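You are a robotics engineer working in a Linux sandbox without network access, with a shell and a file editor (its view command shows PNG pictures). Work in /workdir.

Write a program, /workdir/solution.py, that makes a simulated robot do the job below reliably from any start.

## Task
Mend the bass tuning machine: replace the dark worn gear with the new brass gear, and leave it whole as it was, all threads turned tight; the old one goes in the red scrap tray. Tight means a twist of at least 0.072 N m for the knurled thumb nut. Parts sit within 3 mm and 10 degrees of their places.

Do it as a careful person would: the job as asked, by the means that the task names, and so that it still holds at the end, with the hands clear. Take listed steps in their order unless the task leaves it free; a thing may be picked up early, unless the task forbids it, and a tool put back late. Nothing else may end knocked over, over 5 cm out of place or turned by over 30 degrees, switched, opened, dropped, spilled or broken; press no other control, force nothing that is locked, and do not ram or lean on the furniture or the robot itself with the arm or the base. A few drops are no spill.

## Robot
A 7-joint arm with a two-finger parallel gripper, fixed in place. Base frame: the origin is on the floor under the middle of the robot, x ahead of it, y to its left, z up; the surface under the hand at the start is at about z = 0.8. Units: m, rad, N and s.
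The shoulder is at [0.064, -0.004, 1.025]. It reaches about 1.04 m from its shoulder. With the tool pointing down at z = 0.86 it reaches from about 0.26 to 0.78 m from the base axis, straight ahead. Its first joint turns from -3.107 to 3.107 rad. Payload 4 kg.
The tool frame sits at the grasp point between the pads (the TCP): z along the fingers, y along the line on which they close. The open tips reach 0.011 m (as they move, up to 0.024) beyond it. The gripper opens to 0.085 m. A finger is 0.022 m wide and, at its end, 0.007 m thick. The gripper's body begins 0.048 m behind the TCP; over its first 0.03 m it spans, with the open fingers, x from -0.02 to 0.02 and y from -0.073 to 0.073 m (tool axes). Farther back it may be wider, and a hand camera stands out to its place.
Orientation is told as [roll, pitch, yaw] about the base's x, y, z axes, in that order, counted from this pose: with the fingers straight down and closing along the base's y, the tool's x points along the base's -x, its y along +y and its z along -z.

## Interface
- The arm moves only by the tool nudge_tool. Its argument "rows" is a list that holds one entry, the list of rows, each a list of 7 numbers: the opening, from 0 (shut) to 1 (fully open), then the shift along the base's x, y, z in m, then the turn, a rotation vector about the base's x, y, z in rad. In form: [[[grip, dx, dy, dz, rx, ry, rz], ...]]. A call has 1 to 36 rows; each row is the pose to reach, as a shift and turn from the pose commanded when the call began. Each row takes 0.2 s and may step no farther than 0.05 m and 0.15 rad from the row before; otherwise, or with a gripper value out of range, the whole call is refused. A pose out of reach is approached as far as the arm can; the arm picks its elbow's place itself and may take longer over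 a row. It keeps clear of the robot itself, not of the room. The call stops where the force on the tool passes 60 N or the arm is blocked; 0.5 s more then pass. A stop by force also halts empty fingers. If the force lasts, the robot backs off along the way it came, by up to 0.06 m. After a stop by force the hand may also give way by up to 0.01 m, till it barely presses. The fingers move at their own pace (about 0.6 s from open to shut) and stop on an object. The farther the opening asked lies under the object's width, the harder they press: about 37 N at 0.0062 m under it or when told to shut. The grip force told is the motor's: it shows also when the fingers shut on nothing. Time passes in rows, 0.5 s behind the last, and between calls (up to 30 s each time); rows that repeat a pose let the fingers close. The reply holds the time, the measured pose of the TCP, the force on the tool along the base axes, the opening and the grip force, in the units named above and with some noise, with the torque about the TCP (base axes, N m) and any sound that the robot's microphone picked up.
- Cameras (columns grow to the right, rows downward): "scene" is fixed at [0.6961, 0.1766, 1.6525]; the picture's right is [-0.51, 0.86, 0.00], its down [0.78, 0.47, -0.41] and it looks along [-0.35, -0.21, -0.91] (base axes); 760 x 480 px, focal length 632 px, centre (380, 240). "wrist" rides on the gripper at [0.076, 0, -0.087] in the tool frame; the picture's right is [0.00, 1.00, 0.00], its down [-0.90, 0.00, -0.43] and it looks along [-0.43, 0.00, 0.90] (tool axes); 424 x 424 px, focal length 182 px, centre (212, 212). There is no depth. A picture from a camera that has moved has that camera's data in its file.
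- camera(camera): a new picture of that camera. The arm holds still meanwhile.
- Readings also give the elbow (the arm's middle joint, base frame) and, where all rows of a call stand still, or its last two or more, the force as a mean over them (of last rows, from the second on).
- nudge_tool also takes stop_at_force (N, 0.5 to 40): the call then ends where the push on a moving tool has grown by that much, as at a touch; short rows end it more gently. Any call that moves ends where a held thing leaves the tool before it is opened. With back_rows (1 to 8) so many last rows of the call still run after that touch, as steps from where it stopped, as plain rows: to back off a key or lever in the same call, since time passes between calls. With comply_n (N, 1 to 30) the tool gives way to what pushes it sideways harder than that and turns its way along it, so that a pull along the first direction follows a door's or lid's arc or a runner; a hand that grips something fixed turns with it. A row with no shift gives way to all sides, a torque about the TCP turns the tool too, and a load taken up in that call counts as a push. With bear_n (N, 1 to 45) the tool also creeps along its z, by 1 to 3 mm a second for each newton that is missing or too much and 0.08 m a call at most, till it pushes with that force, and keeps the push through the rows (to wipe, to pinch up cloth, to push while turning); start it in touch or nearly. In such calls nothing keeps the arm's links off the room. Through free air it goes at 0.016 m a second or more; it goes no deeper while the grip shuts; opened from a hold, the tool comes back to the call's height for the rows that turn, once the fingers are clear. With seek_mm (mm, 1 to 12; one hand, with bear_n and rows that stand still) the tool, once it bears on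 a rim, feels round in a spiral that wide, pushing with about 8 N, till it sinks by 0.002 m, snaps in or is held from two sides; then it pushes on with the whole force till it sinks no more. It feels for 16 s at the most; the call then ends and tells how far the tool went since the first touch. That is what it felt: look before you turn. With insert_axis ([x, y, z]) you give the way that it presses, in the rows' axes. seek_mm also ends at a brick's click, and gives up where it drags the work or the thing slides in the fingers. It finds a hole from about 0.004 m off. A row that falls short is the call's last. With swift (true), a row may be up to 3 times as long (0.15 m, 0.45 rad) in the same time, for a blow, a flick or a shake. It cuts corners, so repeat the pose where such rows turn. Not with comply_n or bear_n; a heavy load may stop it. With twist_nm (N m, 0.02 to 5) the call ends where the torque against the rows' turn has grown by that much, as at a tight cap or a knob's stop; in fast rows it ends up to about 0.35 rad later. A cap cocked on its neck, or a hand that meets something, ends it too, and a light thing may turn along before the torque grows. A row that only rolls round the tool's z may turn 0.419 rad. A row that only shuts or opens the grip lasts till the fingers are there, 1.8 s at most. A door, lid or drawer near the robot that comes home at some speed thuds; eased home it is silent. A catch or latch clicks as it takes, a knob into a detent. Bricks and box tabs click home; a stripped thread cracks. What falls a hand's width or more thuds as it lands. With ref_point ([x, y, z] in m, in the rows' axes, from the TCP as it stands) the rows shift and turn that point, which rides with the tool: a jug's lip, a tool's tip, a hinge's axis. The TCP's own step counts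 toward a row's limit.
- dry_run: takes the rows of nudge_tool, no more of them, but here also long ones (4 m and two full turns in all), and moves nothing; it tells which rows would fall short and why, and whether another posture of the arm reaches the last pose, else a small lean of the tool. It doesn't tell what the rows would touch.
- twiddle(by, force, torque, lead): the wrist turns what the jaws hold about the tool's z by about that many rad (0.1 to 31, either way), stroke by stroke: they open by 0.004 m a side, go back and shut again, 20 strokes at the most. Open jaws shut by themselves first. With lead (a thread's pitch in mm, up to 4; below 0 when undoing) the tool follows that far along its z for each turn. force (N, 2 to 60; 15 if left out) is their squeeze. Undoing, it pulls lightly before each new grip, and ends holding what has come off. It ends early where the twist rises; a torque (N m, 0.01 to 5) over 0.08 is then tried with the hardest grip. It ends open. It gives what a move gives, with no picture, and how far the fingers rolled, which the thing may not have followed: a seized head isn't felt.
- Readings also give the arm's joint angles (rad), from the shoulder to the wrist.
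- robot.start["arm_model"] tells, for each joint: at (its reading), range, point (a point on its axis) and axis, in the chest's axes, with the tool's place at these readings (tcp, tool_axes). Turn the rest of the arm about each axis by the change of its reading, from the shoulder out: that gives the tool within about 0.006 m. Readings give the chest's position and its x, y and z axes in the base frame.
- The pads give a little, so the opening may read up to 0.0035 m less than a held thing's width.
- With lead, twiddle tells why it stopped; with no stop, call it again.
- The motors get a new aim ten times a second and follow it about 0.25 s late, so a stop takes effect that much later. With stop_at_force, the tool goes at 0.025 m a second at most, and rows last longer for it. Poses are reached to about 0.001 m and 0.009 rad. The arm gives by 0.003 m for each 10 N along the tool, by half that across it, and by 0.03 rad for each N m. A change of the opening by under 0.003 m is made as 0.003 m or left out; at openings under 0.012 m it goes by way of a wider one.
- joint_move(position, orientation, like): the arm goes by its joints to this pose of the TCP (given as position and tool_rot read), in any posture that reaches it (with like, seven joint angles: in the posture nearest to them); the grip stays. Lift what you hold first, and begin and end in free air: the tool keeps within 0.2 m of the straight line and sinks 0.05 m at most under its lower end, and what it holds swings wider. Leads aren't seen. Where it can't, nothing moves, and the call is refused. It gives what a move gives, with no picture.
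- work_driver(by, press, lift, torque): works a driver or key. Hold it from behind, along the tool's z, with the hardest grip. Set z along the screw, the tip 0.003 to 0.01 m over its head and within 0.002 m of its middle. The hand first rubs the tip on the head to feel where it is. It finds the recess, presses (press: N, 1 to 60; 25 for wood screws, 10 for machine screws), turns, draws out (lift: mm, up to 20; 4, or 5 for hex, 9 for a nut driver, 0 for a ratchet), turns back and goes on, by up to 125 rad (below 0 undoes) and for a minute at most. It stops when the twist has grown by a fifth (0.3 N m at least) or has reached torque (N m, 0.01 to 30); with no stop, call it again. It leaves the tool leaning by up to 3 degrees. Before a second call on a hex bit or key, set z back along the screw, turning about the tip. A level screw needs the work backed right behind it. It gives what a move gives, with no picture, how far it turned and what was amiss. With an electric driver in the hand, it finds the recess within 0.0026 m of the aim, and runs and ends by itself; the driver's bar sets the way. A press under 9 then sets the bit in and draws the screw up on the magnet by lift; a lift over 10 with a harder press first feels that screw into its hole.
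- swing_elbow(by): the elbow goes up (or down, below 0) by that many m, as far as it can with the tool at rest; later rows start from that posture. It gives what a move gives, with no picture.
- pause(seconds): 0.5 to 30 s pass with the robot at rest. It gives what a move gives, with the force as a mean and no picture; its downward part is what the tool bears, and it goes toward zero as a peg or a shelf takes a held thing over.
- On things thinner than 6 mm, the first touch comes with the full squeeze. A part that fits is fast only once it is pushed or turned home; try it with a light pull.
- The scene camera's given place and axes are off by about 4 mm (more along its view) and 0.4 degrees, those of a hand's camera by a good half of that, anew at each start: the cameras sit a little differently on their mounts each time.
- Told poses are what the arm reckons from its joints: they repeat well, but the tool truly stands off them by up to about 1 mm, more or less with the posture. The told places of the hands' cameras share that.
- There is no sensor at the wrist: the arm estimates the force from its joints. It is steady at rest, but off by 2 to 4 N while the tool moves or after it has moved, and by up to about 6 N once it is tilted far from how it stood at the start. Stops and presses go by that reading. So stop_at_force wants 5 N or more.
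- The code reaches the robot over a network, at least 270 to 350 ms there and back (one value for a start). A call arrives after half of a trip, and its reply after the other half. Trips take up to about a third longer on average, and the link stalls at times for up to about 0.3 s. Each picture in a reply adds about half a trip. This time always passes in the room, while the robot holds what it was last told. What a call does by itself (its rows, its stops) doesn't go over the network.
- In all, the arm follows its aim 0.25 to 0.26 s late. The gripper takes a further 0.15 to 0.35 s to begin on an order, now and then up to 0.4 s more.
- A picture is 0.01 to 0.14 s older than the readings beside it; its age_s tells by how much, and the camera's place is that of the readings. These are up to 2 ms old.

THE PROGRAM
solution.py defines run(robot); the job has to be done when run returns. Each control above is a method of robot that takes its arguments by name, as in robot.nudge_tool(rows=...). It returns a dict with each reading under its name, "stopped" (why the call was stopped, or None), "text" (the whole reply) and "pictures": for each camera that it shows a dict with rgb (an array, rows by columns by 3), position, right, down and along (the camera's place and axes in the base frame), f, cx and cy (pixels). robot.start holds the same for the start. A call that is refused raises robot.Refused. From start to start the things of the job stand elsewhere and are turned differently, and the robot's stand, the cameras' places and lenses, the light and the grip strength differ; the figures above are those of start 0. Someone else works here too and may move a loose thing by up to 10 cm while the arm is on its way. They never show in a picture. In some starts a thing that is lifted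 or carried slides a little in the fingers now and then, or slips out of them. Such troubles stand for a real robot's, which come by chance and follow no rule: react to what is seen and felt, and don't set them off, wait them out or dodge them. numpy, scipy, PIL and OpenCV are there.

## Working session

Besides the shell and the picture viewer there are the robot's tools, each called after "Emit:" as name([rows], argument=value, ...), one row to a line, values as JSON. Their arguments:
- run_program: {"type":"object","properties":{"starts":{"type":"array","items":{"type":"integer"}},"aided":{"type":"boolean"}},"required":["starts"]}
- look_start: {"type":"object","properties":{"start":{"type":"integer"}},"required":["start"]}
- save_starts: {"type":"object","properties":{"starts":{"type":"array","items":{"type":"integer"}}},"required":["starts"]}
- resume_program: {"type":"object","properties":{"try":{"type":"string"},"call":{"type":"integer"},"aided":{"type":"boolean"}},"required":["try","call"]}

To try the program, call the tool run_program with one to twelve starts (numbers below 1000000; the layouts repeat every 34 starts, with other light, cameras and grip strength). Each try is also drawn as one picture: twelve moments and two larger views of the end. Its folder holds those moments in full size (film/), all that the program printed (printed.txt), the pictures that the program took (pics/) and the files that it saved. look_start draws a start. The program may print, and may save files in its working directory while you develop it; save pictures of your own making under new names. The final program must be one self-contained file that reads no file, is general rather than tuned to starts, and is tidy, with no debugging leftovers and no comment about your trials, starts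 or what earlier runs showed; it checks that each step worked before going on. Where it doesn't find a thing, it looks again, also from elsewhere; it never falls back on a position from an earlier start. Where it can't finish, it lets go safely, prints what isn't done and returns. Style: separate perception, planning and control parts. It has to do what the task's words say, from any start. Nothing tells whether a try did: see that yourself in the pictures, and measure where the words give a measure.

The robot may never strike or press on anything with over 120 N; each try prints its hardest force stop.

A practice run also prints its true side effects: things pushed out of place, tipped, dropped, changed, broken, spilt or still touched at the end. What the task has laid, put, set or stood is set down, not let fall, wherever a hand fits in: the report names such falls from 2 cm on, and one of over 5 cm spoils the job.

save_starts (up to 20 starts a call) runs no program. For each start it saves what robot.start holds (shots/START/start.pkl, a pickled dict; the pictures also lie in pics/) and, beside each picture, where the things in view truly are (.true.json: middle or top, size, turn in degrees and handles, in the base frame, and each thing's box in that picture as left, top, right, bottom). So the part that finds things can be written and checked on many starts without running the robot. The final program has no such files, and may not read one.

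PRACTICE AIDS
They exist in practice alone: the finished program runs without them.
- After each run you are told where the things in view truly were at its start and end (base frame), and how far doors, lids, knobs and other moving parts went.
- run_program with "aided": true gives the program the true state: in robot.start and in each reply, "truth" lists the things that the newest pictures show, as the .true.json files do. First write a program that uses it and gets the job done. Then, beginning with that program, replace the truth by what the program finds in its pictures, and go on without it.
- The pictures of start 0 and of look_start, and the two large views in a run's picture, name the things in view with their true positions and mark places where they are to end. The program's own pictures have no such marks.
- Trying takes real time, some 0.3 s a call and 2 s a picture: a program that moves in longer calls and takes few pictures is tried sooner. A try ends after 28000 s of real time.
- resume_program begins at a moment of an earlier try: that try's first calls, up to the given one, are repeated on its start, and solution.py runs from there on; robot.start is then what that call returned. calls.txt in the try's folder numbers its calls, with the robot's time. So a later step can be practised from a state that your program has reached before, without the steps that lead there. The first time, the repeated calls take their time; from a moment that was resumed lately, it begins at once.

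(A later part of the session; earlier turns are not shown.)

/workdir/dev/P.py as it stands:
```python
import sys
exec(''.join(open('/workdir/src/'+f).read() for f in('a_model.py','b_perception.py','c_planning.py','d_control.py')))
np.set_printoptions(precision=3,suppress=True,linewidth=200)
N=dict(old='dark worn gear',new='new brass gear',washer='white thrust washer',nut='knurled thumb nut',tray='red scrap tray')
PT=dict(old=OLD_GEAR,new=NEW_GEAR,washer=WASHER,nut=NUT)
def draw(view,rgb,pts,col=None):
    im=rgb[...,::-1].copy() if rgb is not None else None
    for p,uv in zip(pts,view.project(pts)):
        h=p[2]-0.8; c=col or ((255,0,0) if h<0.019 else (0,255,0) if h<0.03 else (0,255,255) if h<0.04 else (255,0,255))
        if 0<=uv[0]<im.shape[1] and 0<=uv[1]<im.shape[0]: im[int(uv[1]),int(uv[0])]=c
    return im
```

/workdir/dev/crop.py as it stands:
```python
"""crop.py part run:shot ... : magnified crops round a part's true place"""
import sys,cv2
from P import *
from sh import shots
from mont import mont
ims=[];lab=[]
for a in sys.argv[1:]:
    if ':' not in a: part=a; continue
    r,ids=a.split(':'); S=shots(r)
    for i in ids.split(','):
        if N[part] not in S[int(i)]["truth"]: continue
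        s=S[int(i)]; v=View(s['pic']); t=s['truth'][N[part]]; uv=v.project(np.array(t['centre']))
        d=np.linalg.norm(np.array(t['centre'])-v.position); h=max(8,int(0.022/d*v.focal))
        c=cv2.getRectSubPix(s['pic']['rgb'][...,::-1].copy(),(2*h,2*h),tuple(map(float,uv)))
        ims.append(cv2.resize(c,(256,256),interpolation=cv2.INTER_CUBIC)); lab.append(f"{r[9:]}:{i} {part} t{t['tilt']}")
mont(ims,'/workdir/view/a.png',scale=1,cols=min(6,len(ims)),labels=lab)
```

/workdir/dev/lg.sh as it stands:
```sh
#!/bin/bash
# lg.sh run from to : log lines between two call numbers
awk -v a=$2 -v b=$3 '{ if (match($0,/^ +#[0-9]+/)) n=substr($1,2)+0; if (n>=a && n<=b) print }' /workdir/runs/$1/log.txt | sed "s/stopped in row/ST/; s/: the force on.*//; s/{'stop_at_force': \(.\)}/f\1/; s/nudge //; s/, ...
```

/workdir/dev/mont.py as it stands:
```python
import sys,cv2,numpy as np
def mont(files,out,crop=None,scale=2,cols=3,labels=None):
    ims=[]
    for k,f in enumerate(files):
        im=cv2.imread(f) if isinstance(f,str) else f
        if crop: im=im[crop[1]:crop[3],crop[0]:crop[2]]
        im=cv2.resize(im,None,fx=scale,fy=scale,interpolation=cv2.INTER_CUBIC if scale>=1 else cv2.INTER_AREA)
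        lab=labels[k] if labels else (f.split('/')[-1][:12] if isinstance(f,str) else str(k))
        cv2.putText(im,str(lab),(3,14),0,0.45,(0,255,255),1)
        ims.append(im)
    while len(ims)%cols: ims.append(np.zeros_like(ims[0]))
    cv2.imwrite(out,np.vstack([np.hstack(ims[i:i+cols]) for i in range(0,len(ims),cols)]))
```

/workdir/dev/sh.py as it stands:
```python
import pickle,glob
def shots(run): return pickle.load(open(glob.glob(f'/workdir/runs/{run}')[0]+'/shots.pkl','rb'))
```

Emit:
run_program(starts=[34,35,36,37,38,39,40,41,42,43,44,45], aided=true)

```text
start 34: the program ran to its end; ended at 704 s after 170 calls; force stops 0; side effects: none; picture: runs/028_start34/film.png
truly, at the start (base frame, m): new brass gear middle [0.5, -0.083, 0.805], turned 79.0 degrees; white thrust washer middle [0.565, -0.03, 0.856], turned -90.0 degrees; knurled thumb nut middle [0.565, -0.03, 0.864], turned -90.0 degrees; dark worn gear middle [0.565, -0.03, 0.848], turned -90.0 degrees; scrap top [0.572, 0.146, 0.804], turned -122.0 degrees
truly, at the end (base frame, m): new brass gear middle [0.565, -0.03, 0.848], turned 89.0 degrees; white thrust washer middle [0.565, -0.031, 0.856], turned -83.0 degrees; knurled thumb nut middle [0.565, -0.03, 0.864], turned 69.0 degrees; dark worn gear middle [0.572, 0.144, 0.808], turned -89.0 degrees; scrap top [0.572, 0.146, 0.804], turned -122.0 degrees; third tuning peg middle [0.648, 0.067, 0.833], turned to -0.0 degrees (shut 0.0, open 360.0); red scrap tray middle [0.572, 0.146, 0.81], turned -122.0 degrees; second tuning peg middle [0.648, 0.101, 0.833], turned to -0.0 degrees (shut 0.0, open 360.0); first tuning peg middle [0.648, 0.135, 0.833], turned to -0.0 degrees (shut 0.0, open 360.0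); black test probe middle [0.695, -0.07, 0.806], turned -90.0 degrees; sixth string post middle [0.721, 0.067, 0.857], turned to 0.0 degrees (shut 0.0, open 360.0); red test probe middle [0.695, -0.15, 0.806], turned -90.0 degrees; nine volt battery middle [0.648, -0.25, 0.808], turned -180.0 degrees; sixth tuning peg middle [0.752, 0.067, 0.833], turned to 0.0 degrees (shut 0.0, open 360.0); fifth tuning peg middle [0.752, 0.101, 0.833], turned to 0.0 degrees (shut 0.0, open 360.0); fourth tuning peg middle [0.752, 0.135, 0.833], turned to 0.0 degrees (shut 0.0, open 360.0)
truly, parts that move: third tuning peg turns from 0 (shut) to 360 (open) degrees: -0 at the start, -0 to -0 on the way, -0 at the end; sixth string post turns from 0 (shut) to 360 (open) degrees: 0 at the start, 0 to 0 on the way, 0 at the end; second tuning peg turns from 0 (shut) to 360 (open) degrees: -0 at the start, -0 to -0 on the way, -0 at the end; sixth tuning peg turns from 0 (shut) to 360 (open) degrees: 0 at the start, 0 to 0 on the way, 0 at the end; first tuning peg turns from 0 (shut) to 360 (open) degrees: -0 at the start, -0 to -0 on the way, -0 at the end; fifth tuning peg turns from 0 (shut) to 360 (open) degrees: 0 at the start, 0 to 0 on the way, 0 at the end; fourth tuning peg turns from 0 (shut) to 360 (open) degrees: 0 at the start, 0 to 0 on the way, 0 at the end; third string post turns from 0 (shut) to 360 (open) degrees: -0 at the start, -0 to -0 on the way, -0 at the end
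Done: the brass gear is in, the nut is tight and the worn gear lies in the tray.

start 35: the program ran to its end; ended at 766 s after 192 calls; force stops 0; side effects: none; picture: runs/028_start35/film.png
truly, at the start (base frame, m): new brass gear middle [0.611, -0.179, 0.805], turned -172.0 degrees; white thrust washer middle [0.615, -0.08, 0.856], turned -90.0 degrees; knurled thumb nut middle [0.615, -0.08, 0.864], turned -90.0 degrees; dark worn gear middle [0.615, -0.08, 0.848], turned -90.0 degrees; scrap top [0.478, -0.061, 0.804], turned 78.0 degrees; red scrap tray middle [0.478, -0.061, 0.81], turned 78.0 degrees
truly, at the end (base frame, m): new brass gear middle [0.615, -0.08, 0.848], turned -92.0 degrees; white thrust washer middle [0.615, -0.08, 0.856], turned -101.0 degrees; knurled thumb nut middle [0.615, -0.08, 0.864], turned -97.0 degrees; dark worn gear middle [0.478, -0.061, 0.808], turned -90.0 degrees; scrap top [0.478, -0.061, 0.804], turned 78.0 degrees; red scrap tray middle [0.478, -0.061, 0.81], turned 78.0 degrees; third tuning peg middle [0.698, 0.017, 0.833], turned to -0.0 degrees (shut 0.0, open 360.0); second tuning peg middle [0.698, 0.051, 0.833], turned to -0.0 degrees (shut 0.0, open 360.0); first tuning peg middle [0.698, 0.085, 0.833], turned to -0.0 degrees (shut 0.0, open 360.0); black test probe middle [0.745, -0.12, 0.806], turned -90.0 degrees; red test probe middle [0.745, -0.2, 0.806], turned -90.0 degrees; nine volt battery middle [0.698, -0.3, 0.808], turned 180.0 degrees; sixth tuning peg middle [0.802, 0.017, 0.833], turned to 0.0 degrees (shut 0.0, open 360.0); fifth tuning peg middle [0.802, 0.051, 0.833], turned to 0.0 degrees (shut 0.0, open 360.0); fourth tuning peg middle [0.802, 0.085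, 0.833], turned to 0.0 degrees (shut 0.0, open 360.0); cork-faced neck rest middle [0.75, 0.2, 0.818], turned -90.0 degrees
truly, parts that move: third tuning peg turns from 0 (shut) to 360 (open) degrees: -0 at the start, -0 to -0 on the way, -0 at the end; second tuning peg turns from 0 (shut) to 360 (open) degrees: -0 at the start, -0 to -0 on the way, -0 at the end; first tuning peg turns from 0 (shut) to 360 (open) degrees: -0 at the start, -0 to -0 on the way, -0 at the end; sixth tuning peg turns from 0 (shut) to 360 (open) degrees: 0 at the start, 0 to 0 on the way, 0 at the end; fifth tuning peg turns from 0 (shut) to 360 (open) degrees: 0 at the start, 0 to 0 on the way, 0 at the end; fourth tuning peg turns from 0 (shut) to 360 (open) degrees: 0 at the start, 0 to 0 on the way, 0 at the end; third string post turns from 0 (shut) to 360 (open) degrees: -0 at the start, -0 to -0 on the way, -0 at the end; sixth string post turns from 0 (shut) to 360 (open) degrees: 0 at the start, 0 to 0 on the way, 0 at the end
Done: the brass gear is in, the nut is tight and the worn gear lies in the tray.

start 36: the program ran to its end; ended at 710 s after 169 calls; force stops 0; side effects: none; picture: runs/028_start36/film.png
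truly, at the start (base frame, m): new brass gear middle [0.312, -0.448, 0.805], turned -62.0 degrees; white thrust washer middle [0.378, -0.491, 0.856], turned -135.0 degrees; knurled thumb nut middle [0.378, -0.491, 0.864], turned -135.0 degrees; dark worn gear middle [0.378, -0.491, 0.848], turned -135.0 degrees; scrap top [0.554, -0.437, 0.804], turned -171.0 degrees; third tuning peg middle [0.506, -0.482, 0.833], turned to -0.0 degrees (shut 0.0, open 360.0); second tuning peg middle [0.53, -0.458, 0.833], turned to -0.0 degrees (shut 0.0, open 360.0); first tuning peg middle [0.554, -0.434, 0.833], turned to -0.0 degrees (shut 0.0, open 360.0); red scrap tray middle [0.554, -0.437, 0.81], turned -171.0 degrees; sixth tuning peg middle [0.579, -0.555, 0.833], turned to 0.0 degrees (shut 0.0, open 360.0); fifth tuning peg middle [0.603, -0.531, 0.833], turned to 0.0 degrees (shut 0.0, open 360.0); fourth tuning peg middle [0.627, -0.507, 0.833], turned to 0.0 degrees (shut 0.0, open 360.0); black test probe middle [0.442, -0.612, 0.806], turned -135.0 degrees; cork-faced neck rest middle [0.672, -0.389, 0.818], turned -135.0 degrees
truly, at the end (base frame, m): new brass gear middle [0.379, -0.492, 0.848], turned -48.0 degrees; white thrust washer middle [0.378, -0.492, 0.856], turned -116.0 degrees; knurled thumb nut middle [0.378, -0.491, 0.864], turned -148.0 degrees; dark worn gear middle [0.524, -0.423, 0.808], turned -134.0 degrees; scrap top [0.554, -0.437, 0.804], turned -171.0 degrees; third tuning peg middle [0.506, -0.482, 0.833], turned to -0.0 degrees (shut 0.0, open 360.0); second tuning peg middle [0.53, -0.458, 0.833], turned to -0.0 degrees (shut 0.0, open 360.0); first tuning peg middle [0.554, -0.434, 0.833], turned to -0.0 degrees (shut 0.0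, open 360.0); red scrap tray middle [0.554, -0.437, 0.81], turned -171.0 degrees; black test probe middle [0.442, -0.612, 0.806], turned -135.0 degrees; red test probe middle [0.386, -0.668, 0.806], turned -135.0 degrees; nine volt battery middle [0.282, -0.706, 0.808], turned 135.0 degrees; sixth tuning peg middle [0.579, -0.555, 0.833], turned to 0.0 degrees (shut 0.0, open 360.0); fifth tuning peg middle [0.603, -0.531, 0.833], turned to 0.0 degrees (shut 0.0, open 360.0); fourth tuning peg middle [0.627, -0.507, 0.833], turned to 0.0 degrees (shut 0.0, open 360.0); cork-faced neck rest middle [0.672, -0.389, 0.818], turned -135.0 degrees
truly, parts that move: third tuning peg turns from 0 (shut) to 360 (open) degrees: -0 at the start, -0 to -0 on the way, -0 at the end; second tuning peg turns from 0 (shut) to 360 (open) degrees: -0 at the start, -0 to -0 on the way, -0 at the end; first tuning peg turns from 0 (shut) to 360 (open) degrees: -0 at the start, -0 to -0 on the way, -0 at the end; sixth tuning peg turns from 0 (shut) to 360 (open) degrees: 0 at the start, 0 to 0 on the way, 0 at the end; fifth tuning peg turns from 0 (shut) to 360 (open) degrees: 0 at the start, 0 to 0 on the way, 0 at the end; fourth tuning peg turns from 0 (shut) to 360 (open) degrees: 0 at the start, 0 to 0 on the way, 0 at the end; first string post turns from 0 (shut) to 360 (open) degrees: -0 at the start, -0 to -0 on the way, -0 at the end; sixth string post turns from 0 (shut) to 360 (open) degrees: 0 at the start, 0 to 0 on the way, 0 at the end
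Done: the brass gear is in, the nut is tight and the worn gear lies in the tray.

start 37: the program ran to its end; ended at 714 s after 171 calls; force stops 0; side effects: none; picture: runs/028_start37/film.png
truly, at the start (base frame, m): new brass gear middle [0.464, -0.24, 0.805], turned -51.0 degrees; white thrust washer middle [0.565, -0.08, 0.856], turned -90.0 degrees; knurled thumb nut middle [0.565, -0.08, 0.864], turned -90.0 degrees; dark worn gear middle [0.565, -0.08, 0.848], turned -90.0 degrees; scrap top [0.568, 0.211, 0.804], turned -94.0 degrees; red scrap tray middle [0.568, 0.211, 0.81], turned -94.0 degrees; first tuning peg middle [0.648, 0.085, 0.833], turned to -0.0 degrees (shut 0.0, open 360.0); second tuning peg middle [0.648, 0.051, 0.833], turned to -0.0 degrees (shut 0.0, open 360.0); cork-faced neck rest middle [0.7, 0.2, 0.818], turned -90.0 degrees; third tuning peg middle [0.648, 0.017, 0.833], turned to -0.0 degrees (shut 0.0, open 360.0)
truly, at the end (base frame, m): new brass gear middle [0.565, -0.08, 0.848], turned -4.0 degrees; white thrust washer middle [0.565, -0.08, 0.856], turned -95.0 degrees; knurled thumb nut middle [0.565, -0.08, 0.864], turned 70.0 degrees; dark worn gear middle [0.567, 0.211, 0.808], turned -90.0 degrees; scrap top [0.568, 0.211, 0.804], turned -94.0 degrees; third tuning peg middle [0.648, 0.017, 0.833], turned to -0.0 degrees (shut 0.0, open 360.0); second tuning peg middle [0.648, 0.051, 0.833], turned to -0.0 degrees (shut 0.0, open 360.0); first tuning peg middle [0.648, 0.085, 0.833], turned to -0.0 degrees (shut 0.0, open 360.0); black test probe middle [0.695, -0.12, 0.806], turned -90.0 degrees; red test probe middle [0.695, -0.2, 0.806], turned -90.0 degrees; nine volt battery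 middle [0.648, -0.3, 0.808], turned -180.0 degrees; red scrap tray middle [0.568, 0.211, 0.81], turned -94.0 degrees; sixth tuning peg middle [0.752, 0.017, 0.833], turned to 0.0 degrees (shut 0.0, open 360.0); fifth tuning peg middle [0.752, 0.051, 0.833], turned to 0.0 degrees (shut 0.0, open 360.0); fourth tuning peg middle [0.752, 0.085, 0.833], turned to 0.0 degrees (shut 0.0, open 360.0); cork-faced neck rest middle [0.7, 0.2, 0.818], turned -90.0 degrees
truly, parts that move: first tuning peg turns from 0 (shut) to 360 (open) degrees: -0 at the start, -0 to -0 on the way, -0 at the end; second tuning peg turns from 0 (shut) to 360 (open) degrees: -0 at the start, -0 to -0 on the way, -0 at the end; third tuning peg turns from 0 (shut) to 360 (open) degrees: -0 at the start, -0 to -0 on the way, -0 at the end; sixth tuning peg turns from 0 (shut) to 360 (open) degrees: 0 at the start, 0 to 0 on the way, 0 at the end; fifth tuning peg turns from 0 (shut) to 360 (open) degrees: 0 at the start, 0 to 0 on the way, 0 at the end; fourth tuning peg turns from 0 (shut) to 360 (open) degrees: 0 at the start, 0 to 0 on the way, 0 at the end; third string post turns from 0 (shut) to 360 (open) degrees: -0 at the start, -0 to -0 on the way, -0 at the end; sixth string post turns from 0 (shut) to 360 (open) degrees: 0 at the start, 0 to 0 on the way, 0 at the end
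Done: the brass gear is in, the nut is tight and the worn gear lies in the tray.

start 38: the program ran to its end; ended at 715 s after 168 calls; force stops 0; side effects: none; picture: runs/028_start38/film.png
truly, at the start (base frame, m): new brass gear middle [0.665, -0.245, 0.805], turned 84.0 degrees; white thrust washer middle [0.715, 0.02, 0.856], turned -90.0 degrees; knurled thumb nut middle [0.715, 0.02, 0.864], turned -90.0 degrees; dark worn gear middle [0.715, 0.02, 0.848], turned -90.0 degrees; scrap top [0.793, 0.174, 0.804], turned -103.0 degrees
truly, at the end (base frame, m): new brass gear middle [0.715, 0.02, 0.848], turned 89.0 degrees; white thrust washer middle [0.715, 0.019, 0.856], turned -102.0 degrees; knurled thumb nut middle [0.715, 0.02, 0.864], turned -129.0 degrees; dark worn gear middle [0.774, 0.152, 0.808], turned -89.0 degrees; scrap top [0.793, 0.174, 0.804], turned -103.0 degrees; third tuning peg middle [0.798, 0.117, 0.833], turned to -0.0 degrees (shut 0.0, open 360.0); second tuning peg middle [0.798, 0.151, 0.833], turned to -0.0 degrees (shut 0.0, open 360.0); first tuning peg middle [0.798, 0.185, 0.833], turned to -0.0 degrees (shut 0.0, open 360.0); red scrap tray middle [0.793, 0.174, 0.81], turned -103.0 degrees; black test probe middle [0.845, -0.02, 0.806], turned -90.0 degrees; red test probe middle [0.845, -0.1, 0.806], turned -90.0 degrees; nine volt battery middle [0.798, -0.2, 0.808], turned 180.0 degrees; sixth tuning peg middle [0.902, 0.117, 0.833], turned to 0.0 degrees (shut 0.0, open 360.0); fifth tuning peg middle [0.902, 0.151, 0.833], turned to 0.0 degrees (shut 0.0, open 360.0); fourth tuning peg middle [0.902, 0.185, 0.833], turned to 0.0 degrees (shut 0.0, open 360.0); cork-faced neck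 rest middle [0.85, 0.3, 0.818], turned -90.0 degrees
truly, parts that move: third tuning peg turns from 0 (shut) to 360 (open) degrees: -0 at the start, -0 to -0 on the way, -0 at the end; second tuning peg turns from 0 (shut) to 360 (open) degrees: -0 at the start, -0 to -0 on the way, -0 at the end; first tuning peg turns from 0 (shut) to 360 (open) degrees: -0 at the start, -0 to -0 on the way, -0 at the end; sixth tuning peg turns from 0 (shut) to 360 (open) degrees: 0 at the start, 0 to 0 on the way, 0 at the end; fifth tuning peg turns from 0 (shut) to 360 (open) degrees: 0 at the start, 0 to 0 on the way, 0 at the end; fourth tuning peg turns from 0 (shut) to 360 (open) degrees: 0 at the start, 0 to 0 on the way, 0 at the end; third string post turns from 0 (shut) to 360 (open) degrees: -0 at the start, -0 to -0 on the way, -0 at the end; second string post turns from 0 (shut) to 360 (open) degrees: -0 at the start, -0 to -0 on the way, -0 at the end
Done: the brass gear is in, the nut is tight and the worn gear lies in the tray.

start 39: the program ran to its end; ended at 715 s after 168 calls; force stops 0; side effects: none; picture: runs/028_start39/film.png
truly, at the start (base frame, m): new brass gear middle [0.622, -0.285, 0.805], turned 32.0 degrees; knurled thumb nut middle [0.715, -0.13, 0.864], turned -90.0 degrees; dark worn gear middle [0.715, -0.13, 0.848], turned -90.0 degrees; scrap top [0.708, 0.068, 0.804], turned -108.0 degrees
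truly, at the end (base frame, m): new brass gear middle [0.715, -0.131, 0.848], turned 89.0 degrees; white thrust washer middle [0.715, -0.13, 0.856], turned -85.0 degrees; knurled thumb nut middle [0.715, -0.13, 0.864], turned -90.0 degrees; dark worn gear middle [0.708, 0.067, 0.808], turned -90.0 degrees; scrap top [0.708, 0.068, 0.804], turned -108.0 degrees; third tuning peg middle [0.798, -0.033, 0.833], turned to -0.0 degrees (shut 0.0, open 360.0); red scrap tray middle [0.708, 0.068, 0.81], turned -108.0 degrees; second tuning peg middle [0.798, 0.001, 0.833], turned to -0.0 degrees (shut 0.0, open 360.0); first tuning peg middle [0.798, 0.035, 0.833], turned to -0.0 degrees (shut 0.0, open 360.0); black test probe middle [0.845, -0.17, 0.806], turned -90.0 degrees; red test probe middle [0.845, -0.25, 0.806], turned -90.0 degrees; sixth tuning peg middle [0.902, -0.033, 0.833], turned to 0.0 degrees (shut 0.0, open 360.0); fifth tuning peg middle [0.902, 0.001, 0.833], turned to 0.0 degrees (shut 0.0, open 360.0); fourth tuning peg middle [0.902, 0.035, 0.833], turned to 0.0 degrees (shut 0.0, open 360.0); cork-faced neck rest middle [0.85, 0.15, 0.818], turned -90.0 degrees
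truly, parts that move: third tuning peg turns from 0 (shut) to 360 (open) degrees: -0 at the start, -0 to -0 on the way, -0 at the end; second tuning peg turns from 0 (shut) to 360 (open) degrees: -0 at the start, -0 to -0 on the way, -0 at the end; first tuning peg turns from 0 (shut) to 360 (open) degrees: -0 at the start, -0 to -0 on the way, -0 at the end; sixth tuning peg turns from 0 (shut) to 360 (open) degrees: 0 at the start, 0 to 0 on the way, 0 at the end; fifth tuning peg turns from 0 (shut) to 360 (open) degrees: 0 at the start, 0 to 0 on the way, 0 at the end; fourth tuning peg turns from 0 (shut) to 360 (open) degrees: 0 at the start, 0 to 0 on the way, 0 at the end; first string post turns from 0 (shut) to 360 (open) degrees: -0 at the start, -0 to -0 on the way, -0 at the end; sixth string post turns from 0 (shut) to 360 (open) degrees: 0 at the start, 0 to 0 on the way, 0 at the end
Done: the brass gear is in, the nut is tight and the worn gear lies in the tray.

start 40: the program ran to its end; ended at 768 s after 191 calls; force stops 0; side effects: none; picture: runs/028_start40/film.png
truly, at the start (base frame, m): new brass gear middle [0.739, -0.255, 0.805], turned -97.0 degrees; knurled thumb nut middle [0.665, -0.08, 0.864], turned -90.0 degrees; dark worn gear middle [0.665, -0.08, 0.848], turned -90.0 degrees; scrap top [0.669, 0.192, 0.804], turned -99.0 degrees; red scrap tray middle [0.669, 0.192, 0.81], turned -99.0 degrees; first tuning peg middle [0.748, 0.085, 0.833], turned to -0.0 degrees (shut 0.0, open 360.0); second tuning peg middle [0.748, 0.051, 0.833], turned to -0.0 degrees (shut 0.0, open 360.0); third tuning peg middle [0.748, 0.017, 0.833], turned to -0.0 degrees (shut 0.0, open 360.0)
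truly, at the end (base frame, m): new brass gear middle [0.665, -0.08, 0.848], turned -2.0 degrees; white thrust washer middle [0.665, -0.08, 0.856], turned -61.0 degrees; knurled thumb nut middle [0.665, -0.08, 0.864], turned -90.0 degrees; dark worn gear middle [0.67, 0.192, 0.808], turned -90.0 degrees; scrap top [0.669, 0.192, 0.804], turned -99.0 degrees; third tuning peg middle [0.748, 0.017, 0.833], turned to -0.0 degrees (shut 0.0, open 360.0); second tuning peg middle [0.748, 0.051, 0.833], turned to -0.0 degrees (shut 0.0, open 360.0); first tuning peg middle [0.748, 0.085, 0.833], turned to -0.0 degrees (shut 0.0, open 360.0); black test probe middle [0.795, -0.12, 0.806], turned -90.0 degrees; red test probe middle [0.795, -0.2, 0.806], turned -90.0 degrees; red scrap tray middle [0.669, 0.192, 0.81], turned -99.0 degrees; nine volt battery middle [0.748, -0.3, 0.808], turned 180.0 degrees; sixth tuning peg middle [0.852, 0.017, 0.833], turned to 0.0 degrees (shut 0.0, open 360.0); fifth tuning peg middle [0.852, 0.051, 0.833], turned to 0.0 degrees (shut 0.0, open 360.0); fourth tuning peg middle [0.852, 0.085, 0.833], turned to 0.0 degrees (shut 0.0, open 360.0); cork-faced neck rest middle [0.8, 0.2, 0.818], turned -90.0 degrees
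truly, parts that move: first tuning peg turns from 0 (shut) to 360 (open) degrees: -0 at the start, -0 to -0 on the way, -0 at the end; second tuning peg turns from 0 (shut) to 360 (open) degrees: -0 at the start, -0 to -0 on the way, -0 at the end; third tuning peg turns from 0 (shut) to 360 (open) degrees: -0 at the start, -0 to -0 on the way, -0 at the end; sixth tuning peg turns from 0 (shut) to 360 (open) degrees: 0 at the start, 0 to 0 on the way, 0 at the end; fifth tuning peg turns from 0 (shut) to 360 (open) degrees: 0 at the start, 0 to 0 on the way, 0 at the end; fourth tuning peg turns from 0 (shut) to 360 (open) degrees: 0 at the start, 0 to 0 on the way, 0 at the end; third string post turns from 0 (shut) to 360 (open) degrees: -0 at the start, -0 to -0 on the way, -0 at the end; sixth string post turns from 0 (shut) to 360 (open) degrees: 0 at the start, 0 to 0 on the way, 0 at the end
Done: the brass gear is in, the nut is tight and the worn gear lies in the tray.

start 41: the program ran to its end; ended at 709 s after 169 calls; force stops 0; side effects: none; picture: runs/028_start41/film.png
truly, at the start (base frame, m): new brass gear middle [0.533, -0.15, 0.805], turned -61.0 degrees; white thrust washer middle [0.665, -0.13, 0.856], turned -90.0 degrees; knurled thumb nut middle [0.665, -0.13, 0.864], turned -90.0 degrees; dark worn gear middle [0.665, -0.13, 0.848], turned -90.0 degrees; scrap top [0.706, 0.049, 0.804], turned -96.0 degrees
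truly, at the end (base frame, m): new brass gear middle [0.665, -0.13, 0.848], turned 6.0 degrees; white thrust washer middle [0.665, -0.13, 0.856], turned -75.0 degrees; knurled thumb nut middle [0.665, -0.13, 0.864], turned -115.0 degrees; dark worn gear middle [0.701, 0.042, 0.808], turned -91.0 degrees; scrap top [0.706, 0.049, 0.804], turned -96.0 degrees; third tuning peg middle [0.748, -0.033, 0.833], turned to -0.0 degrees (shut 0.0, open 360.0); second tuning peg middle [0.748, 0.001, 0.833], turned to -0.0 degrees (shut 0.0, open 360.0); red scrap tray middle [0.706, 0.049, 0.81], turned -96.0 degrees; first tuning peg middle [0.748, 0.035, 0.833], turned to -0.0 degrees (shut 0.0, open 360.0); black test probe middle [0.795, -0.17, 0.806], turned -90.0 degrees; red test probe middle [0.795, -0.25, 0.806], turned -90.0 degrees; sixth tuning peg middle [0.852, -0.033, 0.833], turned to 0.0 degrees (shut 0.0, open 360.0); fifth tuning peg middle [0.852, 0.001, 0.833], turned to 0.0 degrees (shut 0.0, open 360.0); fourth tuning peg middle [0.852, 0.035, 0.833], turned to 0.0 degrees (shut 0.0, open 360.0); cork-faced neck rest middle [0.8, 0.15, 0.818], turned -90.0 degrees
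truly, parts that move: third tuning peg turns from 0 (shut) to 360 (open) degrees: -0 at the start, -0 to -0 on the way, -0 at the end; second tuning peg turns from 0 (shut) to 360 (open) degrees: -0 at the start, -0 to -0 on the way, -0 at the end; first tuning peg turns from 0 (shut) to 360 (open) degrees: -0 at the start, -0 to -0 on the way, -0 at the end; sixth tuning peg turns from 0 (shut) to 360 (open) degrees: 0 at the start, 0 to 0 on the way, 0 at the end; fifth tuning peg turns from 0 (shut) to 360 (open) degrees: 0 at the start, 0 to 0 on the way, 0 at the end; fourth tuning peg turns from 0 (shut) to 360 (open) degrees: 0 at the start, 0 to 0 on the way, 0 at the end; first string post turns from 0 (shut) to 360 (open) degrees: -0 at the start, -0 to -0 on the way, -0 at the end; sixth string post turns from 0 (shut) to 360 (open) degrees: 0 at the start, 0 to 0 on the way, 0 at the end
Done: the brass gear is in, the nut is tight and the worn gear lies in the tray.

start 42: the program ran to its end; ended at 737 s after 169 calls; force stops 0; side effects: none; picture: runs/028_start42/film.png
truly, at the start (base frame, m): new brass gear middle [0.555, -0.119, 0.805], turned -30.0 degrees; white thrust washer middle [0.665, -0.08, 0.856], turned -90.0 degrees; knurled thumb nut middle [0.665, -0.08, 0.864], turned -90.0 degrees; dark worn gear middle [0.665, -0.08, 0.848], turned -90.0 degrees; scrap top [0.677, 0.195, 0.804], turned -79.0 degrees
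truly, at the end (base frame, m): new brass gear middle [0.665, -0.08, 0.848], turned -2.0 degrees; white thrust washer middle [0.665, -0.08, 0.856], turned -96.0 degrees; knurled thumb nut middle [0.665, -0.08, 0.864], turned -106.0 degrees; dark worn gear middle [0.676, 0.205, 0.808], turned -90.0 degrees; scrap top [0.677, 0.195, 0.804], turned -79.0 degrees; third tuning peg middle [0.748, 0.017, 0.833], turned to -0.0 degrees (shut 0.0, open 360.0); second tuning peg middle [0.748, 0.051, 0.833], turned to -0.0 degrees (shut 0.0, open 360.0); first tuning peg middle [0.748, 0.085, 0.833], turned to -0.0 degrees (shut 0.0, open 360.0); red scrap tray middle [0.677, 0.195, 0.81], turned -79.0 degrees; nine volt battery middle [0.748, -0.3, 0.808], turned 180.0 degrees; sixth tuning peg middle [0.852, 0.017, 0.833], turned to 0.0 degrees (shut 0.0, open 360.0); fifth tuning peg middle [0.852, 0.051, 0.833], turned to 0.0 degrees (shut 0.0, open 360.0); fourth tuning peg middle [0.852, 0.085, 0.833], turned to 0.0 degrees (shut 0.0, open 360.0); cork-faced neck rest middle [0.8, 0.2, 0.818], turned -90.0 degrees
truly, parts that move: third tuning peg turns from 0 (shut) to 360 (open) degrees: -0 at the start, -0 to -0 on the way, -0 at the end; second tuning peg turns from 0 (shut) to 360 (open) degrees: -0 at the start, -0 to -0 on the way, -0 at the end; first tuning peg turns from 0 (shut) to 360 (open) degrees: -0 at the start, -0 to -0 on the way, -0 at the end; sixth tuning peg turns from 0 (shut) to 360 (open) degrees: 0 at the start, 0 to 0 on the way, 0 at the end; fifth tuning peg turns from 0 (shut) to 360 (open) degrees: 0 at the start, 0 to 0 on the way, 0 at the end; fourth tuning peg turns from 0 (shut) to 360 (open) degrees: 0 at the start, 0 to 0 on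 the way, 0 at the end; third string post turns from 0 (shut) to 360 (open) degrees: -0 at the start, -0 to -0 on the way, -0 at the end; sixth string post turns from 0 (shut) to 360 (open) degrees: 0 at the start, 0 to 0 on the way, 0 at the end
Done: the brass gear is in, the nut is tight and the worn gear lies in the tray.

start 43: the program ran to its end; ended at 746 s after 180 calls; force stops 0; side effects: none; picture: runs/028_start43/film.png
truly, at the start (base frame, m): new brass gear middle [0.636, -0.105, 0.805], turned -130.0 degrees; white thrust washer middle [0.665, 0.02, 0.856], turned -90.0 degrees; knurled thumb nut middle [0.665, 0.02, 0.864], turned -90.0 degrees; dark worn gear middle [0.665, 0.02, 0.848], turned -90.0 degrees; scrap top [0.714, 0.163, 0.804], turned -59.0 degrees
truly, at the end (base frame, m): new brass gear middle [0.665, 0.02, 0.848], turned 172.0 degrees; white thrust washer middle [0.665, 0.02, 0.856], turned -130.0 degrees; knurled thumb nut middle [0.665, 0.02, 0.864], turned -118.0 degrees; dark worn gear middle [0.703, 0.175, 0.808], turned -90.0 degrees; scrap top [0.714, 0.163, 0.804], turned -59.0 degrees; third tuning peg middle [0.748, 0.117, 0.833], turned to -0.0 degrees (shut 0.0, open 360.0); red scrap tray middle [0.714, 0.163, 0.81], turned -59.0 degrees; second tuning peg middle [0.748, 0.151, 0.833], turned to -0.0 degrees (shut 0.0, open 360.0); first tuning peg middle [0.748, 0.185, 0.833], turned to -0.0 degrees (shut 0.0, open 360.0); first string post middle [0.779, 0.185, 0.857], turned to -0.0 degrees (shut 0.0, open 360.0); black test probe middle [0.795, -0.02, 0.806], turned -90.0 degrees; sixth string post middle [0.821, 0.117, 0.857], turned to 0.0 degrees (shut 0.0, open 360.0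); fifth string post middle [0.821, 0.151, 0.857], turned to 0.0 degrees (shut 0.0, open 360.0); red test probe middle [0.795, -0.1, 0.806], turned -90.0 degrees; fourth string post middle [0.821, 0.185, 0.857], turned to 0.0 degrees (shut 0.0, open 360.0); nine volt battery middle [0.748, -0.2, 0.808], turned 180.0 degrees
truly, parts that move: third tuning peg turns from 0 (shut) to 360 (open) degrees: -0 at the start, -0 to -0 on the way, -0 at the end; sixth string post turns from 0 (shut) to 360 (open) degrees: 0 at the start, 0 to 0 on the way, 0 at the end; second tuning peg turns from 0 (shut) to 360 (open) degrees: -0 at the start, -0 to -0 on the way, -0 at the end; fifth string post turns from 0 (shut) to 360 (open) degrees: 0 at the start, 0 to 0 on the way, 0 at the end; first string post turns from 0 (shut) to 360 (open) degrees: -0 at the start, -0 to -0 on the way, -0 at the end; first tuning peg turns from 0 (shut) to 360 (open) degrees: -0 at the start, -0 to -0 on the way, -0 at the end; sixth tuning peg turns from 0 (shut) to 360 (open) degrees: 0 at the start, 0 to 0 on the way, 0 at the end; fourth string post turns from 0 (shut) to 360 (open) degrees: 0 at the start, 0 to 0 on the way, 0 at the end
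Done: the brass gear is in, the nut is tight and the worn gear lies in the tray.

start 44: the program ran to its end; ended at 818 s after 218 calls; force stops 0; side effects: none; picture: runs/028_start44/film.png
truly, at the start (base frame, m): new brass gear middle [0.801, -0.297, 0.805], turned -9.0 degrees; white thrust washer middle [0.715, -0.13, 0.856], turned -90.0 degrees; knurled thumb nut middle [0.715, -0.13, 0.864], turned -90.0 degrees; dark worn gear middle [0.715, -0.13, 0.848], turned -90.0 degrees; scrap top [0.729, 0.075, 0.804], turned -80.0 degrees; red scrap tray middle [0.729, 0.075, 0.81], turned -80.0 degrees
truly, at the end (base frame, m): new brass gear middle [0.715, -0.13, 0.848], turned 177.0 degrees; white thrust washer middle [0.715, -0.131, 0.856], turned -26.0 degrees; knurled thumb nut middle [0.715, -0.13, 0.864], turned -98.0 degrees; dark worn gear middle [0.729, 0.077, 0.808], turned -92.0 degrees; scrap top [0.729, 0.075, 0.804], turned -80.0 degrees; third tuning peg middle [0.798, -0.033, 0.833], turned to -0.0 degrees (shut 0.0, open 360.0); second tuning peg middle [0.798, 0.001, 0.833], turned to -0.0 degrees (shut 0.0, open 360.0); red scrap tray middle [0.729, 0.075, 0.81], turned -80.0 degrees; first tuning peg middle [0.798, 0.035, 0.833], turned to -0.0 degrees (shut 0.0, open 360.0); black test probe middle [0.845, -0.17, 0.806], turned -90.0 degrees; red test probe middle [0.845, -0.25, 0.806], turned -90.0 degrees; nine volt battery middle [0.798, -0.35, 0.808], turned 180.0 degrees; sixth tuning peg middle [0.902, -0.033, 0.833], turned to 0.0 degrees (shut 0.0, open 360.0); fifth tuning peg middle [0.902, 0.001, 0.833], turned to 0.0 degrees (shut 0.0, open 360.0); fourth tuning peg middle [0.902, 0.035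, 0.833], turned to 0.0 degrees (shut 0.0, open 360.0); cork-faced neck rest middle [0.85, 0.15, 0.818], turned -90.0 degrees
truly, parts that move: third tuning peg turns from 0 (shut) to 360 (open) degrees: -0 at the start, -0 to -0 on the way, -0 at the end; second tuning peg turns from 0 (shut) to 360 (open) degrees: -0 at the start, -0 to -0 on the way, -0 at the end; first tuning peg turns from 0 (shut) to 360 (open) degrees: -0 at the start, -0 to -0 on the way, -0 at the end; sixth tuning peg turns from 0 (shut) to 360 (open) degrees: 0 at the start, 0 to 0 on the way, 0 at the end; fifth tuning peg turns from 0 (shut) to 360 (open) degrees: 0 at the start, 0 to 0 on the way, 0 at the end; fourth tuning peg turns from 0 (shut) to 360 (open) degrees: 0 at the start, 0 to 0 on the way, 0 at the end; third string post turns from 0 (shut) to 360 (open) degrees: -0 at the start, -0 to -0 on the way, -0 at the end; first string post turns from 0 (shut) to 360 (open) degrees: -0 at the start, -0 to -0 on the way, -0 at the end
Done: the brass gear is in, the nut is tight and the worn gear lies in the tray.

start 45: the program ran to its end; ended at 774 s after 184 calls; force stops 0; side effects: none; picture: runs/028_start45/film.png
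truly, at the start (base frame, m): new brass gear middle [0.646, 0.3, 0.805], turned 114.0 degrees; knurled thumb nut middle [0.562, 0.379, 0.864], turned -45.0 degrees; dark worn gear middle [0.562, 0.379, 0.848], turned -45.0 degrees; scrap top [0.436, 0.506, 0.804], turned -30.0 degrees; red scrap tray middle [0.436, 0.506, 0.81], turned -30.0 degrees
truly, at the end (base frame, m): new brass gear middle [0.562, 0.379, 0.848], turned 43.0 degrees; white thrust washer middle [0.562, 0.379, 0.856], turned -47.0 degrees; knurled thumb nut middle [0.562, 0.379, 0.864], turned -53.0 degrees; dark worn gear middle [0.436, 0.507, 0.808], turned -44.0 degrees; scrap top [0.436, 0.506, 0.804], turned -30.0 degrees; third tuning peg middle [0.552, 0.506, 0.833], turned to -0.0 degrees (shut 0.0, open 360.0); red scrap tray middle [0.436, 0.506, 0.81], turned -30.0 degrees; second tuning peg middle [0.528, 0.53, 0.833], turned to -0.0 degrees (shut 0.0, open 360.0); first tuning peg middle [0.504, 0.554, 0.833], turned to -0.0 degrees (shut 0.0, open 360.0); black test probe middle [0.682, 0.442, 0.806], turned -45.0 degrees; red test probe middle [0.739, 0.386, 0.806], turned -45.0 degrees; sixth tuning peg middle [0.625, 0.579, 0.833], turned to 0.0 degrees (shut 0.0, open 360.0); fifth tuning peg middle [0.601, 0.603, 0.833], turned to 0.0 degrees (shut 0.0, open 360.0); fourth tuning peg middle [0.577, 0.627, 0.833], turned to 0.0 degrees (shut 0.0, open 360.0); cork-faced neck rest middle [0.459, 0.672, 0.818], turned -45.0 degrees
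truly, parts that move: third tuning peg turns from 0 (shut) to 360 (open) degrees: -0 at the start, -0 to -0 on the way, -0 at the end; second tuning peg turns from 0 (shut) to 360 (open) degrees: -0 at the start, -0 to -0 on the way, -0 at the end; first tuning peg turns from 0 (shut) to 360 (open) degrees: -0 at the start, -0 to -0 on the way, -0 at the end; sixth tuning peg turns from 0 (shut) to 360 (open) degrees: 0 at the start, 0 to 0 on the way, 0 at the end; fifth tuning peg turns from 0 (shut) to 360 (open) degrees: 0 at the start, 0 to 0 on the way, 0 at the end; fourth tuning peg turns from 0 (shut) to 360 (open) degrees: 0 at the start, 0 to 0 on the way, 0 at the end; third string post turns from 0 (shut) to 360 (open) degrees: -0 at the start, -0 to -0 on the way, -0 at the end; sixth string post turns from 0 (shut) to 360 (open) degrees: 0 at the start, 0 to 0 on the way, 0 at the end
Done: the brass gear is in, the nut is tight and the worn gear lies in the tray.
```

```bash
cd /workdir/dev; python sm.py 028; python slips.py 028
```

```text
028_start34 END gear-1 old2/808 picks 3 trays 1 feel |
028_start35 END gear-2 old0/808 picks 4 trays 1 feel | h(1.6,0.0)
028_start36 END gear-3 old33/808 picks 3 trays 1 feel | h(1.4,-0.7)
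028_start37 END gear-4 old1/808 picks 3 trays 1 feel |
028_start38 END gear-1 old29/808 picks 3 trays 1 feel | h(1.5,0.9) h(1.8,0.4)
028_start39 END gear-1 old1/808 picks 3 trays 1 feel |
028_start40 END BAD-new brass[ 0.  0. -1.]/180 gear-2 old1/808 picks 4 trays 1 feel | SLIP#96fit [brass] drop#96 h(0.3,-1.5)
028_start41 END gear+6 old8/808 picks 3 trays 1 feel | h(1.5,-0.1) h(1.7,-0.2) h(1.4,-0.7) h(1.9,-0.4)
028_start42 END gear-2 old10/808 picks 3 trays 1 feel |
028_start43 END gear-8 old16/808 picks 4 trays 1 feel | h(1.6,-0.0) h(1.8,0.1)
028_start44 END BAD-washer[ 0. -1.  0.]/180 gear-3 old2/808 picks 6 trays 1 feel | h(1.5,0.5) h(2.3,0.7) SLIP#140fit [washer] drop#140 h(2.3,0.2)
028_start45 END gear-2 old1/808 picks 3 trays 1 feel | SLIP#69discard_worn_gear drop#69 h(2.1,-0.3) h(1.7,-0.2)
028_start40 #96 REAL fit new at [-120   55  106] lands [-134   42    4] -39/180 feel 0.0443 looks 1 picks 1 
028_start44 #140 REAL fit washer at [-99 -81 106] lands [-102  -83    3] -44/180 feel 0.0532 looks 2 picks 2 
028_start45 #69 REAL dis old at [  0   0 105] lands [-74 180  93] -44/0 feel 0.0533 looks 0 picks 0 
```

```bash
cd /workdir/dev; for r in 41 43; do echo == $r; awk '/fit \[brass/,/ZZZ/' ../runs/028_start$r/log.txt | grep "^> \|SHOT\|= see_held\|plan_grasp\|put_on \[\|= find_loose" | sed 's/old\[[^ ]* [^ ]* [^ ]* //; s/washer\[.*//; s/nut\[.*//; s/tray\[.*//' | cut -c1-150 | head -30; done; python sm.py 018 024 | grep -o "gear[+-][0-9]*" | sort | uniq -c | tr '\n' ' '; grep -n "SHOT" ../runs/028_start40/log.txt | sed 's/old\[[^ ]* [^ ]* [^ ]* //; s/washer\[.*//' | sed -n 12,24p
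```

```text
== 41
> fit [brass gear]
    #83 SHOT11 wrist new[0.533, -0.15, 0.805]/-61/0 
  = find_loose [S([ 0.5332 -0.1508] 0.8002 28 1.00 FL)]
  = plan_grasp G(P([ 0.5332 -0.1508  0.8254] 2.07 [-0. -0.]) True)
    #87 SHOT12 wrist new[0.533, -0.15, 0.805]/-61/0 
    #91 SHOT13 wrist new[0.533, -0.15, 0.805]/-61/0 
  = see_held S([ 0.0015 -0.0001] 0.7987 -0 1.00 FL)
    #95 SHOT14 wrist new[0.625, -0.13, 0.885]/0/0 
  = see_held S([ 0.0017 -0.0002] 0.8790 1 1.00 FL)
>> put_on [brass gear 0.0003 0.0125]
> fit [washer]
    #108 SHOT15 wrist new[0.665, -0.13, 0.849]/7/0 
  = find_loose [S([ 0.5754 -0.2306] 0.8002 0 1.00 FL)]
  = plan_grasp G(P([ 0.5754 -0.2306  0.8254] 2.72 [-0. -0.]) True)
    #112 SHOT16 wrist new[0.665, -0.13, 0.849]/7/0 
    #118 SHOT17 wrist new[0.665, -0.13, 0.849]/7/0 
  = see_held S([0.0003 0.    ] 0.7996 0 0.99 FL)
    #122 SHOT18 wrist new[0.665, -0.13, 0.849]/7/0 
  = see_held S([ 0.0014 -0.0007] 0.8795 0 0.65 FL)
>> put_on [washer 0.0003 0.0000]
> fit [thumb nut]
    #134 SHOT19 wrist new[0.665, -0.13, 0.849]/7/0 
  = find_loose [S([ 0.5655 -0.05  ] 0.8002 0 1.00 FL)]
  = plan_grasp G(P([ 0.5655 -0.05    0.8254] 3.04 [-0. -0.]) True)
    #138 SHOT20 wrist new[0.665, -0.13, 0.849]/7/0 
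    #143 SHOT21 wrist new[0.665, -0.13, 0.849]/7/0 
  = see_held S([0.0014 0.0001] 0.7999 0 0.99 FL)
    #147 SHOT22 wrist new[0.665, -0.13, 0.849]/7/0 
  = see_held S([ 0.0019 -0.0004] 0.8799 0 0.90 FL)
>> put_on [thumb nut 0.0001 0.0000]
== 43
> fit [brass gear]
    #83 SHOT11 wrist new[0.636, -0.105, 0.805]/-130/0 
  = find_loose [S([ 0.6362 -0.1051] 0.7999 -40 1.00 FL)]
  = plan_grasp G(P([ 0.6362 -0.1051  0.8251] 4.01 [ 0. -0.]) True)
    #87 SHOT12 wrist new[0.636, -0.105, 0.805]/-130/0 
    #91 SHOT13 wrist new[0.637, -0.105, 0.805]/-130/0 
  = see_held S([ 0.0016 -0.    ] 0.7985 -0 1.00 FL)
    #95 SHOT14 wrist new[0.625, 0.02, 0.885]/180/0 
  = see_held S([ 0.001  -0.0002] 0.8796 -0 1.00 FL)
>> put_on [brass gear -0.0002 -0.0012]
> fit [washer]
    #110 SHOT15 wrist new[0.665, 0.02, 0.849]/173/0 
  = find_loose [S([0.5649 0.0993] 0.7999 0 1.00 FL)]
  = plan_grasp G(P([0.5649 0.0993 0.8251] 3.34 [ 0. -0.]) True)
    #114 SHOT16 wrist new[0.665, 0.02, 0.849]/173/0 
    #118 SHOT17 wrist new[0.665, 0.02, 0.849]/173/0 
    #120 SHOT18 wrist new[0.665, 0.02, 0.849]/173/0 
  = find_loose [S([0.5729 0.0485] 0.7999 0 1.00 FL)]
  = plan_grasp G(P([0.5729 0.0485 0.8251] 3.76 [ 0. -0.]) True)
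    #124 SHOT19 wrist new[0.665, 0.02, 0.849]/173/0 
    #129 SHOT20 wrist new[0.665, 0.02, 0.849]/173/0 
  = see_held S([0.0007 0.0001] 0.7995 0 0.97 FL)
    #133 SHOT21 wrist new[0.665, 0.02, 0.849]/173/0 
  = see_held S([0.0018 0.0001] 0.8795 0 0.80 FL)
>> put_on [washer 0.0004 0.0000]
> fit [thumb nut]
    #145 SHOT22 wrist new[0.665, 0.02, 0.849]/173/0 
  = find_loose [S([0.5538 0.0192] 0.7999 0 1.00 FL)]
  = plan_grasp G(P([0.5538 0.0192 0.8251] 3.18 [ 0. -0.]) True)
    #149 SHOT23 wrist new[0.665, 0.02, 0.849]/173/0 
      4 gear+0       1 gear+31       4 gear-1       4 gear-2       2 gear-3       1 gear-38       1 gear-4       1 gear-8 144:    #84 SHOT11 wrist new[0.739, -0.255, 0.805]/-97/0 
154:    #88 SHOT12 wrist new[0.739, -0.255, 0.805]/-97/0 
166:    #95 SHOT13 wrist new[0.479, -0.08, 0.883]/-31/6 
187:    #106 SHOT14 wrist new[0.531, -0.037, 0.804]/-39/180 
198:    #110 SHOT15 wrist new[0.531, -0.037, 0.804]/-39/180 
207:    #114 SHOT16 wrist new[0.532, -0.036, 0.805]/-39/180 
215:    #118 SHOT17 wrist new[0.625, -0.08, 0.886]/0/180 
243:    #131 SHOT18 wrist new[0.665, -0.08, 0.848]/-1/180 
253:    #135 SHOT19 wrist new[0.665, -0.08, 0.848]/-1/180 
263:    #140 SHOT20 wrist new[0.665, -0.08, 0.848]/-1/180 
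271:    #144 SHOT21 wrist new[0.665, -0.08, 0.848]/-1/180 
298:    #156 SHOT22 wrist new[0.665, -0.08, 0.848]/-1/180 nut[0.555, -0.08, 0.805]/-93/0 tray[0.669, 0.192, 0.81]/-99/0
308:    #160 SHOT23 wrist new[0.665, -0.08, 0.848]/-1/180 
```

```bash
cd /workdir/dev; ./lg.sh 028_start41 95 107 160; ./lg.sh 028_start43 95 107 160; python crop.py new 028_start40:11,14 028_start41:11,15 028_start43:15 washer 028_start44:20,21,22,23,24,25,26
```

```text
    #95 SHOT14 wrist old[0.701,0.042,0.808]/-91/0 new[0.625,-0.13,0.885]/0/0 washer[0.576,-0.23,0.803]/-89/0 nut[0.565,-0.05,0.805]/-105/0 tray[0.706,0.049,0.81
  = spot_rings [S([ 0.6221 -0.1313] 0.8790 0 1.00 FL)]
  = measure_ring S([ 0.6234 -0.1301] 0.8790 0 1.00 FL)
  = see_held S([ 0.0017 -0.0002] 0.8790 1 1.00 FL)
  = take_true [0.0003 0.0125]
>> put_on [brass gear 0.0003 0.0125]
    #96  t 392.7 [0.6649,-0.1303,0.9026] [0.003,0.0,3.124] F [-0.2,-0.1,-0.4] w 0.0273 27.9   
    #97 f6 t 397.8 [0.665,-0.1301,0.8678] [0.003,0.0,3.124] F [-0.1,0.2,1.3] w 0.0273 27.8  ST 21
    #98 f6 t 399.5 [0.665,-0.1301,0.8678] [0.003,0.0,3.124] F [0.1,0.1,1.0] w 0.0273 27.7  ST 4
>>> seek_seat [brass gear 0.8694]
  = seek_seat True
    #99  t 401.4 [0.665,-0.1302,0.8678] [0.003,0.0,3.124] F [-0.6,0.4,0.5] w 0.038 0.0   
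  = put_on True
>> feel_stack []
    #100  t 403.9 [0.6657,-0.1305,0.9028] [0.003,0.002,3.124] F [1.1,-0.9,0.1] w 0.038 0.1   
    #101  t 404.9 [0.6655,-0.1305,0.9047] [0.003,0.0,3.124] F [1.4,-0.6,-1.1] w 0.038 0.0   
    #102  t 405.9 [0.6655,-0.1305,0.9048] [0.004,0.0,3.133] F [0.9,-0.8,-1.2] w 0.038 0.0   
    #103  t 408.1 [0.6645,-0.1304,0.9054] [0.004,0.0,3.133] F [1.2,-0.7,0.4] w 0.012 0.1   
    #104 f5 t 412.5 [0.6649,-0.1301,0.8773] [0.002,0.0,3.133] F [1.6,0.1,1.4] w 0.012 0.1  ST 18
    #105 f5 t 414.1 [0.6649,-0.1301,0.8773] [0.002,0.0,3.133] F [0.9,0.1,0.6] w 0.012 0.0  ST 4
  = feel_stack 0.0534
> fit [washer]
>> take_true [washer]
>>> pick_up [washer]
>>>> find_loose [washer]
>>>>> close_in_on [washer [ 0.5741 -0.2298]]
    #106  t 416.1 [0.6648,-0.1296,0.9051] [0.004,0.002,3.133] F [-0.3,-0.9,-0.3] w 0.012 0.1   
    #107  t 418.1 [0.5042,-0.1984,0.9049] [-0.009,0.002,2.726] F [1.2,-0.5,1.5] w 0.012 0.1   
    #95 SHOT14 wrist old[0.703,0.175,0.808]/-90/0 new[0.625,0.02,0.885]/180/0 washer[0.565,0.099,0.803]/-90/0 nut[0.554,0.02,0.805]/-91/0 tray[0.714,0.163,0.81]
  = spot_rings [S([0.6223 0.0192] 0.8796 0 1.00 FL)]
  = measure_ring S([0.6233 0.0194] 0.8796 -0 1.00 FL)
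  = see_held S([ 0.001  -0.0002] 0.8796 -0 1.00 FL)
  = take_true [-0.0002 -0.0012]
>> put_on [brass gear -0.0002 -0.0012]
    #96  t 404.2 [0.6641,0.0199,0.9023] [0.0,0.002,-3.142] F [-1.0,0.3,-0.7] w 0.0272 41.8   
    #97 f6 t 408.6 [0.6648,0.0199,0.8742] [0.0,0.007,-3.14] F [-0.4,-0.5,1.4] w 0.0272 41.9  ST 17
    #98 f6 t 410.3 [0.6647,0.02,0.8726] [0.002,0.005,-3.138] F [1.7,0.0,-1.9] w 0.0272 42.0  ST 4
    #99 f6 t 412.3 [0.665,0.02,0.8709] [-0.002,0.0,3.14] F [1.8,0.1,-0.7] w 0.0272 41.7  ST 6
    #100 f6 t 414.2 [0.6645,0.0198,0.8687] [-0.002,0.004,3.14] F [-1.0,0.0,6.2] w 0.0272 42.2   
>>> seek_seat [brass gear 0.8691]
  = seek_seat True
    #101  t 416.7 [0.6645,0.0198,0.8686] [-0.002,0.004,3.141] F [0.2,0.0,2.1] w 0.038 0.0   
  = put_on True
>> feel_stack []
    #102  t 419.2 [0.6642,0.0198,0.8992] [-0.002,0.004,3.141] F [-0.7,0.8,-1.6] w 0.038 0.1   
    #103  t 420.2 [0.6641,0.0201,0.9037] [-0.002,0.004,3.141] F [0.2,0.3,-1.8] w 0.038 0.1   
    #104  t 421.5 [0.664,0.0201,0.9032] [-0.002,0.004,3.141] F [0.1,0.4,-1.9] w 0.038 0.1   
    #105  t 423.7 [0.6644,0.019,0.9033] [0.0,-0.005,3.141] F [0.6,0.7,-1.2] w 0.012 0.1   
    #106 f5 t 427.7 [0.6645,0.0189,0.8771] [0.0,-0.005,3.141] F [-0.6,1.7,1.8] w 0.012 0.0  ST 15
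    #107 f5 t 429.3 [0.6644,0.0192,0.8771] [0.0,-0.004,3.141] F [0.1,1.8,2.0] w 0.012 0.0  ST 4
  = feel_stack 0.0535
> fit [washer]
>> take_true [washer]
>>> pick_up [washer]
>>>> find_loose [washer]
>>>>> close_in_on [washer [0.5645 0.0999]]
```

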